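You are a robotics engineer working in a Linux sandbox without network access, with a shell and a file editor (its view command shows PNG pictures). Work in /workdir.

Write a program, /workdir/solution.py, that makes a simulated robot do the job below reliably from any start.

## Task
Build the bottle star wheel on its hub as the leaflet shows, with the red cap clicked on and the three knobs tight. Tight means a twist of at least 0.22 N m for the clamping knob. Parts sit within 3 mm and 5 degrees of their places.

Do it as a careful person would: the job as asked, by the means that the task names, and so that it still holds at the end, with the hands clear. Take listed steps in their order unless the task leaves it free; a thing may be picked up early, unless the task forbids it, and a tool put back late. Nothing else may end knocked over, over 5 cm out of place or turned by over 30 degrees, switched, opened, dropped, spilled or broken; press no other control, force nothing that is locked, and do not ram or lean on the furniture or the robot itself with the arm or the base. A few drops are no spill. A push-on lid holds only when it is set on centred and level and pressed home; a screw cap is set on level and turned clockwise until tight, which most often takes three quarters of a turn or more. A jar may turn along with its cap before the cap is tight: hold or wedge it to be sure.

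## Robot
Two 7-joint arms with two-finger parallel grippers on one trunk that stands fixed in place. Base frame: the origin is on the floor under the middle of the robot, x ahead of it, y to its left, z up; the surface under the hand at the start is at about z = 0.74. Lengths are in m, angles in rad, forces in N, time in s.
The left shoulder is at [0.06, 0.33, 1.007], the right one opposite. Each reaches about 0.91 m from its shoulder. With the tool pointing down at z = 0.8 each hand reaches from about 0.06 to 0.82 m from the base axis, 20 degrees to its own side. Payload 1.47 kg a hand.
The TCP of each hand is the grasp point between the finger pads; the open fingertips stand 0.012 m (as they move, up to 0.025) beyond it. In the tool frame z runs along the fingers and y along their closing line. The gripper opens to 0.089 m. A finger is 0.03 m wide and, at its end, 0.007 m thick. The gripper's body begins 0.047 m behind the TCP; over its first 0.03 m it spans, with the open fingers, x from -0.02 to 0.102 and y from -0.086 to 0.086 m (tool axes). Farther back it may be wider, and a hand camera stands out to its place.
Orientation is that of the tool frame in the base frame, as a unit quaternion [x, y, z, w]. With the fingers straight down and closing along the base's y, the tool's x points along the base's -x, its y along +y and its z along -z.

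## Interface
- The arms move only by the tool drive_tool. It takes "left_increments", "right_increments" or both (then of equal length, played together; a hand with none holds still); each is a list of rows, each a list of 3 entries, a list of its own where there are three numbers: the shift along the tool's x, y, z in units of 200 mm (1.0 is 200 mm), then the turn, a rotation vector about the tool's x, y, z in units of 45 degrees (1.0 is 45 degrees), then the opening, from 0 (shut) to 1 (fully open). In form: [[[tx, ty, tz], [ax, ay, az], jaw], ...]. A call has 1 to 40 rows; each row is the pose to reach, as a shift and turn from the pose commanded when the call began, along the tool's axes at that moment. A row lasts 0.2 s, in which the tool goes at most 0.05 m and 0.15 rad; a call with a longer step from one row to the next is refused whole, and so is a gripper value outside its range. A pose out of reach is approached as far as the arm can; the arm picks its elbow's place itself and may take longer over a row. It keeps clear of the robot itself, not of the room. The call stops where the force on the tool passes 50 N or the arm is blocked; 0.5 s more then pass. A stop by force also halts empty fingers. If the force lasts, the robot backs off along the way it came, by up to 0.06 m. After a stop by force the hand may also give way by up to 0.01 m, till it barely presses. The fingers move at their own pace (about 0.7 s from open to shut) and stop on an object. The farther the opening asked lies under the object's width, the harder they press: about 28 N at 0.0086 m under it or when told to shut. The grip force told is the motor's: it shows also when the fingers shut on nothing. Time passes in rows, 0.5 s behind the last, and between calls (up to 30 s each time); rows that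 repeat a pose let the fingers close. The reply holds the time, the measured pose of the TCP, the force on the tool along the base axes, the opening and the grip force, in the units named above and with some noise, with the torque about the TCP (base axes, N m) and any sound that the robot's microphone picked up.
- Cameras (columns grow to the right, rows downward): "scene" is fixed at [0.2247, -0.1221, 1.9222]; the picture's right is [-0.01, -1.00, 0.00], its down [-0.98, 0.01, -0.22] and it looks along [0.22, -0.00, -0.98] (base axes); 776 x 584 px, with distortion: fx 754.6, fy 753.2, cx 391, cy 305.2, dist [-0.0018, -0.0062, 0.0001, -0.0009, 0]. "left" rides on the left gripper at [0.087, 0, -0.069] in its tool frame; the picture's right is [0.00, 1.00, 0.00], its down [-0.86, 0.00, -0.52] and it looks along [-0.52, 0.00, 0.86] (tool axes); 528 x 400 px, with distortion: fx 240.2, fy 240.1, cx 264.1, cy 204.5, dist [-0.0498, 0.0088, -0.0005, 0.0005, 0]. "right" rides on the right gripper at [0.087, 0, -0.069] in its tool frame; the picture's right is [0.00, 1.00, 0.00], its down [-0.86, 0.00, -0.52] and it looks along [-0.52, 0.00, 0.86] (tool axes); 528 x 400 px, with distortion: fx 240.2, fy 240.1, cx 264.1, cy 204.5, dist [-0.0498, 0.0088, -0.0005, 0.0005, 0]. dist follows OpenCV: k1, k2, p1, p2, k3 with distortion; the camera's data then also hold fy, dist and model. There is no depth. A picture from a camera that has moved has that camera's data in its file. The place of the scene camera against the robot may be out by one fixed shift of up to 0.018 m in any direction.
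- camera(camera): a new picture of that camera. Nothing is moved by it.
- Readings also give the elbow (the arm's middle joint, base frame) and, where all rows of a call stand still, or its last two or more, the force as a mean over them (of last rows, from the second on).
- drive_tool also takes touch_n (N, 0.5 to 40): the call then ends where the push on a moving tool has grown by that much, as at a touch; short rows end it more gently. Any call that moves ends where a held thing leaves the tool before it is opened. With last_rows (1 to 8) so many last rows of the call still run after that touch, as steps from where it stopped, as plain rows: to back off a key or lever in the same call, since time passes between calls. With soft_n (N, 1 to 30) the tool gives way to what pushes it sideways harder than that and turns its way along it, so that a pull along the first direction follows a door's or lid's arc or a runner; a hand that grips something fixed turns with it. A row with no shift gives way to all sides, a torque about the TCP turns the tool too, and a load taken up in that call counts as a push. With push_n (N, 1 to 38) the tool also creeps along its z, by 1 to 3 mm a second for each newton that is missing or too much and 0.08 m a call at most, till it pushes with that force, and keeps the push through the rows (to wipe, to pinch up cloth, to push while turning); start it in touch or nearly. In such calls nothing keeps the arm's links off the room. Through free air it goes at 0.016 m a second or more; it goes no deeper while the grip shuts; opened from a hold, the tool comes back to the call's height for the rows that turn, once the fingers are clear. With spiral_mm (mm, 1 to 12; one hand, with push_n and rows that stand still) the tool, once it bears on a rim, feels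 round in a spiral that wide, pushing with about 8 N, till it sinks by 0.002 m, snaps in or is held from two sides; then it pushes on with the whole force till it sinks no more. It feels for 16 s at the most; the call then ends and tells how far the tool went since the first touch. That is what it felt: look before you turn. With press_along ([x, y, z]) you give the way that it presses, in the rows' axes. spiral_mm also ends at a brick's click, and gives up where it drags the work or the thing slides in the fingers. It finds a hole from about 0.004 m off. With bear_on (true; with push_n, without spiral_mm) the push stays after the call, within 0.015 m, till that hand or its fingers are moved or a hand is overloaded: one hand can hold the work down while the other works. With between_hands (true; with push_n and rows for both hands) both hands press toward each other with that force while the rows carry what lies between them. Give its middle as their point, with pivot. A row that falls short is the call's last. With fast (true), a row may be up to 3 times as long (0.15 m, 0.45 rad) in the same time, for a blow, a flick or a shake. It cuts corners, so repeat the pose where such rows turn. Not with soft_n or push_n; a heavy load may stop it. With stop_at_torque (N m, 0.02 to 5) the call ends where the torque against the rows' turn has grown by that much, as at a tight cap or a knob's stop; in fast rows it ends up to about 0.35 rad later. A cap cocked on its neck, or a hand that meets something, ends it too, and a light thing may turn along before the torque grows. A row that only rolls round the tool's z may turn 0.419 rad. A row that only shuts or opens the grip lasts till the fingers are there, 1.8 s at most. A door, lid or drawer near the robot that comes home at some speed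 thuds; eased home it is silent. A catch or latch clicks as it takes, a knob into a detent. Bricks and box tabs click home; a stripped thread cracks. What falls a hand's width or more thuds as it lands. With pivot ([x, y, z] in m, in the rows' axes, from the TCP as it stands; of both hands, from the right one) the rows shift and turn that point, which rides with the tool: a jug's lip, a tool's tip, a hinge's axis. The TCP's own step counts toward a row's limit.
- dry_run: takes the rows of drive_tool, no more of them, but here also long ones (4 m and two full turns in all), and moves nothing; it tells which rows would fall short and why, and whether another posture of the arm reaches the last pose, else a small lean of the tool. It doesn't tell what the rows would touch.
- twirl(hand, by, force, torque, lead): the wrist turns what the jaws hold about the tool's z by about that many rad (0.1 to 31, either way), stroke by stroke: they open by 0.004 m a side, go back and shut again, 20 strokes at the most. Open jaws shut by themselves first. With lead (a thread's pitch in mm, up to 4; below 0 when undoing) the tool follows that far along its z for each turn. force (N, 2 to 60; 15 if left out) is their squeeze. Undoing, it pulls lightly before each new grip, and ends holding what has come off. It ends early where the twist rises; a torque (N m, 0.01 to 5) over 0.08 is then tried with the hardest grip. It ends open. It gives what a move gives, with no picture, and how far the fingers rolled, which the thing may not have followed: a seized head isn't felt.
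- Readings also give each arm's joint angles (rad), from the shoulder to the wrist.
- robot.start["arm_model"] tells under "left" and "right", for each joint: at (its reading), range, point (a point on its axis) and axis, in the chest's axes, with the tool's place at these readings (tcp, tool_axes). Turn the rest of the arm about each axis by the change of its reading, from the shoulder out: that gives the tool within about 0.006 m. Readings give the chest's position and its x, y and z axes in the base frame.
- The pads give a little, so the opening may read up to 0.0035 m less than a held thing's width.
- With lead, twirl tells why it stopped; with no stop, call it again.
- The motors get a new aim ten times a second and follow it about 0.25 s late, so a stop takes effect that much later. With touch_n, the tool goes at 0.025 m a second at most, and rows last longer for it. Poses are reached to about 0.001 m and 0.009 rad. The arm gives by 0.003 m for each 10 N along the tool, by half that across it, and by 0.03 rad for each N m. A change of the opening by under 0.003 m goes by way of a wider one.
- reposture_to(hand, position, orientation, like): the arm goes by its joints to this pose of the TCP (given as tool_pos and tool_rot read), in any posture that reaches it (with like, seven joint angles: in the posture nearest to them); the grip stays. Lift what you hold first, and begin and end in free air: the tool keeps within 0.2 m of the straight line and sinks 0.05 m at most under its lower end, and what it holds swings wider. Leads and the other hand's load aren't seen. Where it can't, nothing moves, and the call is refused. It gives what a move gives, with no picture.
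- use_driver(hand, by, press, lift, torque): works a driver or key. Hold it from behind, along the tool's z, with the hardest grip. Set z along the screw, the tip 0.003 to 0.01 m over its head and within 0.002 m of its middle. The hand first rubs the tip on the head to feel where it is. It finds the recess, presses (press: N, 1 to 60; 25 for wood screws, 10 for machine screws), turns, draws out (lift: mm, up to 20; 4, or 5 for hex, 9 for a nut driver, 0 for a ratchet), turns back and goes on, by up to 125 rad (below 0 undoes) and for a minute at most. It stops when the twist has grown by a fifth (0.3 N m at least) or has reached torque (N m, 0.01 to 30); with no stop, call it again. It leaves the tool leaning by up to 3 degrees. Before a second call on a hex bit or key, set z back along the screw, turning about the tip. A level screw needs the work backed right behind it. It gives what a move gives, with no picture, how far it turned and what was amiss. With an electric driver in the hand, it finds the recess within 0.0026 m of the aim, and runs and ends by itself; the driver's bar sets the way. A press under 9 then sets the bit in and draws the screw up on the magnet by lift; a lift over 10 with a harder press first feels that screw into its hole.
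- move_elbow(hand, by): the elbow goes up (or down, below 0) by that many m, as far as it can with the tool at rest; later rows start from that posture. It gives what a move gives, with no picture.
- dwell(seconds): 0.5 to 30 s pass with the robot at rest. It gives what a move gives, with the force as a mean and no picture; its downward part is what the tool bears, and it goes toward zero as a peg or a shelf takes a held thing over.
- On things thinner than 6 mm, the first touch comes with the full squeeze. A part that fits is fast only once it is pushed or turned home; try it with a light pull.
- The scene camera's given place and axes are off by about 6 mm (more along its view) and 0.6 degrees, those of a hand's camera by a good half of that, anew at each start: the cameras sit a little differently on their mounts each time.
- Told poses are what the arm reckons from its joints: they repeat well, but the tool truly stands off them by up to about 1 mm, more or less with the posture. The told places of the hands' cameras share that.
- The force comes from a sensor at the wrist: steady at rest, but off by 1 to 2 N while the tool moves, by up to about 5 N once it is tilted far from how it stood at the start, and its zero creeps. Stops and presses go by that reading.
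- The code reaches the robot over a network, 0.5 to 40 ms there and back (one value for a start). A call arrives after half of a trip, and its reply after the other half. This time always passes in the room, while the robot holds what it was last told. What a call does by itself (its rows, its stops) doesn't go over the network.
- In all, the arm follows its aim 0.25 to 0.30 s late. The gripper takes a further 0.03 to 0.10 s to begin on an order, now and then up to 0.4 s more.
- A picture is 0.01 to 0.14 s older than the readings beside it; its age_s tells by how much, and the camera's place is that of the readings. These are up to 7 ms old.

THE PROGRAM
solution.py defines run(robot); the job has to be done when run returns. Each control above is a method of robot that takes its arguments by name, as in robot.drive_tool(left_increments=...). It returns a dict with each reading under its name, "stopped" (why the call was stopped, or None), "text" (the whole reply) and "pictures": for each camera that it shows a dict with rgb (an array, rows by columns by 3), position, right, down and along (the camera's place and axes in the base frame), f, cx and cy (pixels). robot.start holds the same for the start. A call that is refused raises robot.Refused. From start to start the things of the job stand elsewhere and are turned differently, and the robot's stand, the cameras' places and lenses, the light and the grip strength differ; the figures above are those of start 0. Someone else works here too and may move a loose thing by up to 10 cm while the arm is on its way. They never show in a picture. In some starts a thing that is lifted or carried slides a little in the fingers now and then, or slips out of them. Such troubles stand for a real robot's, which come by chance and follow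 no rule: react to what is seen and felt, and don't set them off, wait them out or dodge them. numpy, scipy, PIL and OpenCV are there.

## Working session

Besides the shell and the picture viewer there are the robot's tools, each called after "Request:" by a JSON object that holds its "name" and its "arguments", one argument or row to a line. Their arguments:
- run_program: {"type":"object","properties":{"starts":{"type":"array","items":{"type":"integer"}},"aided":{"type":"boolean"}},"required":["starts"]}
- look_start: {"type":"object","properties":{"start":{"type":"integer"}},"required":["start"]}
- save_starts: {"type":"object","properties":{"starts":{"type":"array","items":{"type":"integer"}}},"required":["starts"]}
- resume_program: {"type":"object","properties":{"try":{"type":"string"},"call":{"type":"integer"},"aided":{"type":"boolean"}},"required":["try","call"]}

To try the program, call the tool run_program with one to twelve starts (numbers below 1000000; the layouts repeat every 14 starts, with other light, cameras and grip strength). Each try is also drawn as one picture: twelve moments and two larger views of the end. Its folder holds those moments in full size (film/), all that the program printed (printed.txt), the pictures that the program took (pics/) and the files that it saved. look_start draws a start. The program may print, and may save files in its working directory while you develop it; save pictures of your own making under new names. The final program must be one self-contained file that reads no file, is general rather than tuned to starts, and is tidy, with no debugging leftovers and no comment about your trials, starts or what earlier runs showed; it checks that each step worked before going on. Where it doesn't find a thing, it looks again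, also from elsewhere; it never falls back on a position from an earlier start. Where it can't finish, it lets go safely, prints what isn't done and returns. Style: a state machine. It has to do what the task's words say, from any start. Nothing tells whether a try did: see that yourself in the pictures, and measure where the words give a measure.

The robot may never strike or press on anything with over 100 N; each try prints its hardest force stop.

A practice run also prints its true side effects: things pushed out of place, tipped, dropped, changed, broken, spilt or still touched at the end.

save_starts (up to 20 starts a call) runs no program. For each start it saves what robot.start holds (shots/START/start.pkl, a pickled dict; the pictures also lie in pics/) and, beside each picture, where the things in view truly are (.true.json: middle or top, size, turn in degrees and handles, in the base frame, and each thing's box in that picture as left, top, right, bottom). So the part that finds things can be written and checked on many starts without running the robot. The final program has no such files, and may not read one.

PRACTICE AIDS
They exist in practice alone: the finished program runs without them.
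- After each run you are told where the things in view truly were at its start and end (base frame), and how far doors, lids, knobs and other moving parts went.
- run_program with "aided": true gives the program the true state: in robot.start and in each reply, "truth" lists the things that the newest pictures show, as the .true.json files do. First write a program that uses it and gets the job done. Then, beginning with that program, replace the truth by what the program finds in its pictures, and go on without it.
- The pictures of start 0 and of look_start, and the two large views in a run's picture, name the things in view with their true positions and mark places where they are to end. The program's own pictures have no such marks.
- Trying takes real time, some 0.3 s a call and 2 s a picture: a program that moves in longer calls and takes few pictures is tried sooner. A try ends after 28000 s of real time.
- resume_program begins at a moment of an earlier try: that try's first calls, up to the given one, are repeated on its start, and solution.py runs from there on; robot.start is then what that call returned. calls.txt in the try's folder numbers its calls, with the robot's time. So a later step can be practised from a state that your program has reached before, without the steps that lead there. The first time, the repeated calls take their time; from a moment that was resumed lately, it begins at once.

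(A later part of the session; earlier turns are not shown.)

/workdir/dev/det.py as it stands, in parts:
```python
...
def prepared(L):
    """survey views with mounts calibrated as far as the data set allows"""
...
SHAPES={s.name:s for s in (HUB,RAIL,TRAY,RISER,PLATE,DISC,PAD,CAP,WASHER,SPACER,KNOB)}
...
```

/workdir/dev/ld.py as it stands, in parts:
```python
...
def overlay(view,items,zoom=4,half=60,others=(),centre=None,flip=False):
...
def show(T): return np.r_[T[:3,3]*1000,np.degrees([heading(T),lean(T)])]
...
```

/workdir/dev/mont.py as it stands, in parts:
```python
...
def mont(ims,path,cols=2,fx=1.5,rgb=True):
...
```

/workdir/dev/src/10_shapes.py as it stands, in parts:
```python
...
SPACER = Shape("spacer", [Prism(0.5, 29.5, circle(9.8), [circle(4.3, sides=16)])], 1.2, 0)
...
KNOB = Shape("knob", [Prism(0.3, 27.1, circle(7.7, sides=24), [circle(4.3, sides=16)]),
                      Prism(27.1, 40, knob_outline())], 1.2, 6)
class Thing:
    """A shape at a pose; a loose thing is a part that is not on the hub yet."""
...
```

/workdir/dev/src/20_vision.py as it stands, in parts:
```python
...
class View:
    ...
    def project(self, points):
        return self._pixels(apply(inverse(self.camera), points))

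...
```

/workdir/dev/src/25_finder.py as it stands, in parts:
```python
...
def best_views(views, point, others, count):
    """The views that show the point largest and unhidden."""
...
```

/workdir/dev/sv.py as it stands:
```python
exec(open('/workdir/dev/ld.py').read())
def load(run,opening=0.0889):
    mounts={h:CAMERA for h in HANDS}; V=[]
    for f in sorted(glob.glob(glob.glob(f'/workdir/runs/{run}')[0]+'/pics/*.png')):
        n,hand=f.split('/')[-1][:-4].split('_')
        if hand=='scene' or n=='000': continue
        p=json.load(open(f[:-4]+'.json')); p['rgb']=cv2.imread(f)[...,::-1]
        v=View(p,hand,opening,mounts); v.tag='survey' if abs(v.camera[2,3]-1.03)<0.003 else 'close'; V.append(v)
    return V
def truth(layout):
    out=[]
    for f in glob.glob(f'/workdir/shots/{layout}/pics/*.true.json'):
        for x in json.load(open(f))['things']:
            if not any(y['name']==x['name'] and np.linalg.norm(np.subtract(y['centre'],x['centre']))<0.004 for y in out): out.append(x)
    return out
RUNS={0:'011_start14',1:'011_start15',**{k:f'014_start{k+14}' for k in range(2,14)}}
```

View /workdir/view/a.png

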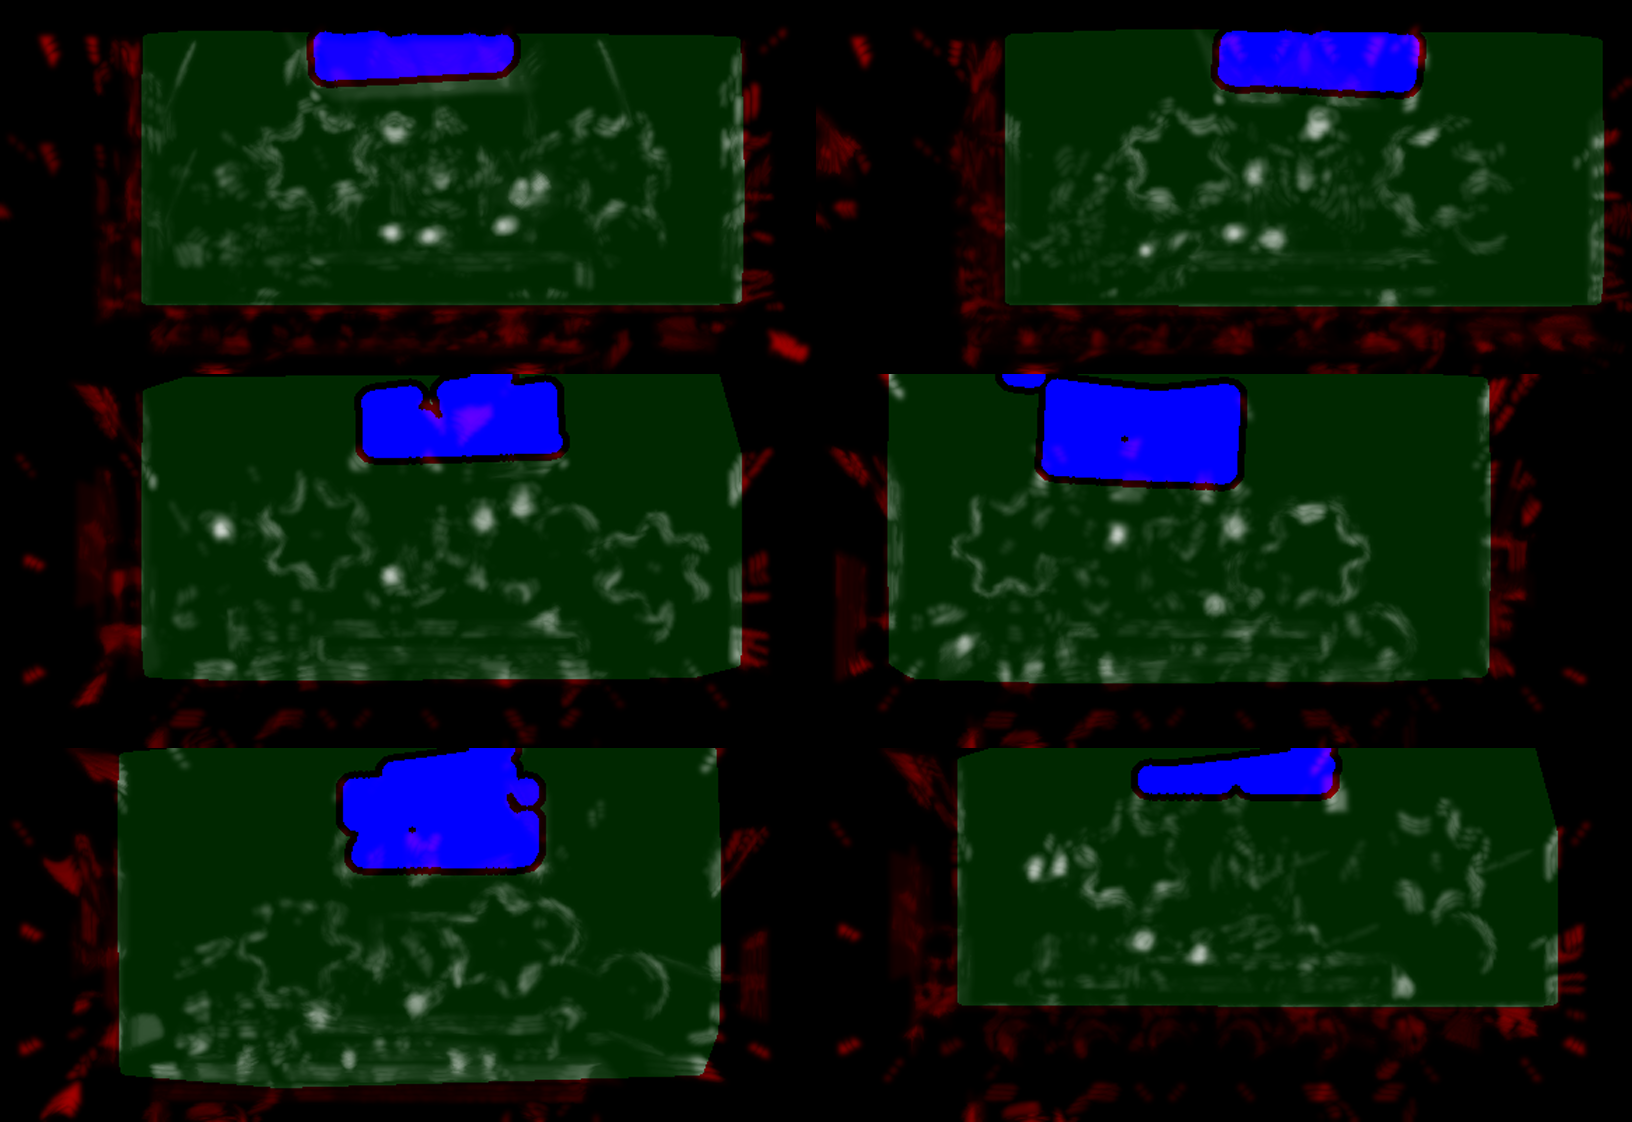

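```bash
cd /workdir; cat >> dev/det.py <<'E'
def allof(L): return [Thing(SHAPES[n],p) for n,p in pickle.load(open(f'/workdir/dev/cache/all{L}.pkl','rb'))]
def strip(S,point,things=(),n=4,zoom=3,half=36):
    ims=[overlay(v,[(t.shape,t.pose) for t in things],zoom,half,centre=v.project(np.array(point))) for v in best_views(S,np.array(point),[],n)]
    return np.hstack(ims+[np.zeros((2*half*zoom,2*half*zoom,3),np.uint8)]*(n-len(ims)))
E
cat > /tmp/a.py <<'E'
exec(open('/workdir/dev/det.py').read())
for L in (9,11,12):
    print(L,[(t['name'][-5:],t['centre']) for t in truth(L) if t['name'] in('spacer','clamping knob')],[(t.shape.name,show(t.pose).round().tolist()) for t in allof(L) if t.shape in(KNOB,SPACER)])
ims=[]
for L,p in ((9,(.705,.285,.755)),(9,(.33,-.2,.77)),(11,(.262,.05,.76)),(11,(.239,-.181,.755)),(12,(.44,-.41,.77)),(12,(.465,-.024,.75)),(7,(.648,-.085,.755)),(2,(.44,.33,.755)),(0,(.51,-.335,.755)),(13,(.33,.12,.755))):
    V,S=prepared(L); ims.append(strip(S,p,[t for t in allof(L) if t.shape.radius<.03 and np.linalg.norm(t.middle-p)<.04]))
mont(ims,'view/a.png',cols=2,fx=1)
E
python3 /tmp/a.py
```

```text
9 [('pacer', [0.574, 0.152, 0.755]), ('pacer', [0.341, 0.478, 0.755]), ('pacer', [0.281, 0.175, 0.755]), (' knob', [0.424, -0.058, 0.76])] [('spacer', [573.0, 152.0, 770.0, 178.0, 177.0]), ('spacer', [341.0, 478.0, 741.0, 0.0, 0.0]), ('knob', [592.0, -99.0, 740.0, 32.0, 0.0]), ('knob', [424.0, -58.0, 740.0, -5.0, 0.0]), ('spacer', [705.0, 285.0, 750.0, -48.0, 92.0]), ('knob', [945.0, 661.0, 751.0, -116.0, 76.0])]
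11 [('pacer', [0.26, 0.051, 0.763]), ('pacer', [0.239, -0.181, 0.755]), (' knob', [0.336, 0.116, 0.76]), (' knob', [0.368, -0.095, 0.76])] [('knob', [368.0, -95.0, 740.0, 16.0, 0.0]), ('spacer', [239.0, -181.0, 740.0, -1.0, 0.0]), ('knob', [337.0, 115.0, 740.0, 51.0, 0.0]), ('knob', [220.0, -704.0, 782.0, -177.0, 140.0]), ('spacer', [262.0, 50.0, 780.0, 180.0, 180.0]), ('spacer', [239.0, 421.0, 755.0, -29.0, 91.0])]
12 [('pacer', [0.663, 0.276, 0.755]), ('pacer', [0.477, -0.023, 0.749]), ('pacer', [0.655, 0.33, 0.755]), (' knob', [0.506, 0.096, 0.76])] [('spacer', [465.0, -24.0, 747.0, 52.0, 84.0]), ('spacer', [656.0, 329.0, 770.0, 179.0, 180.0]), ('spacer', [664.0, 275.0, 770.0, -179.0, 180.0]), ('knob', [506.0, 95.0, 741.0, 24.0, 0.0]), ('knob', [405.0, -461.0, 740.0, 43.0, 0.0])]
```

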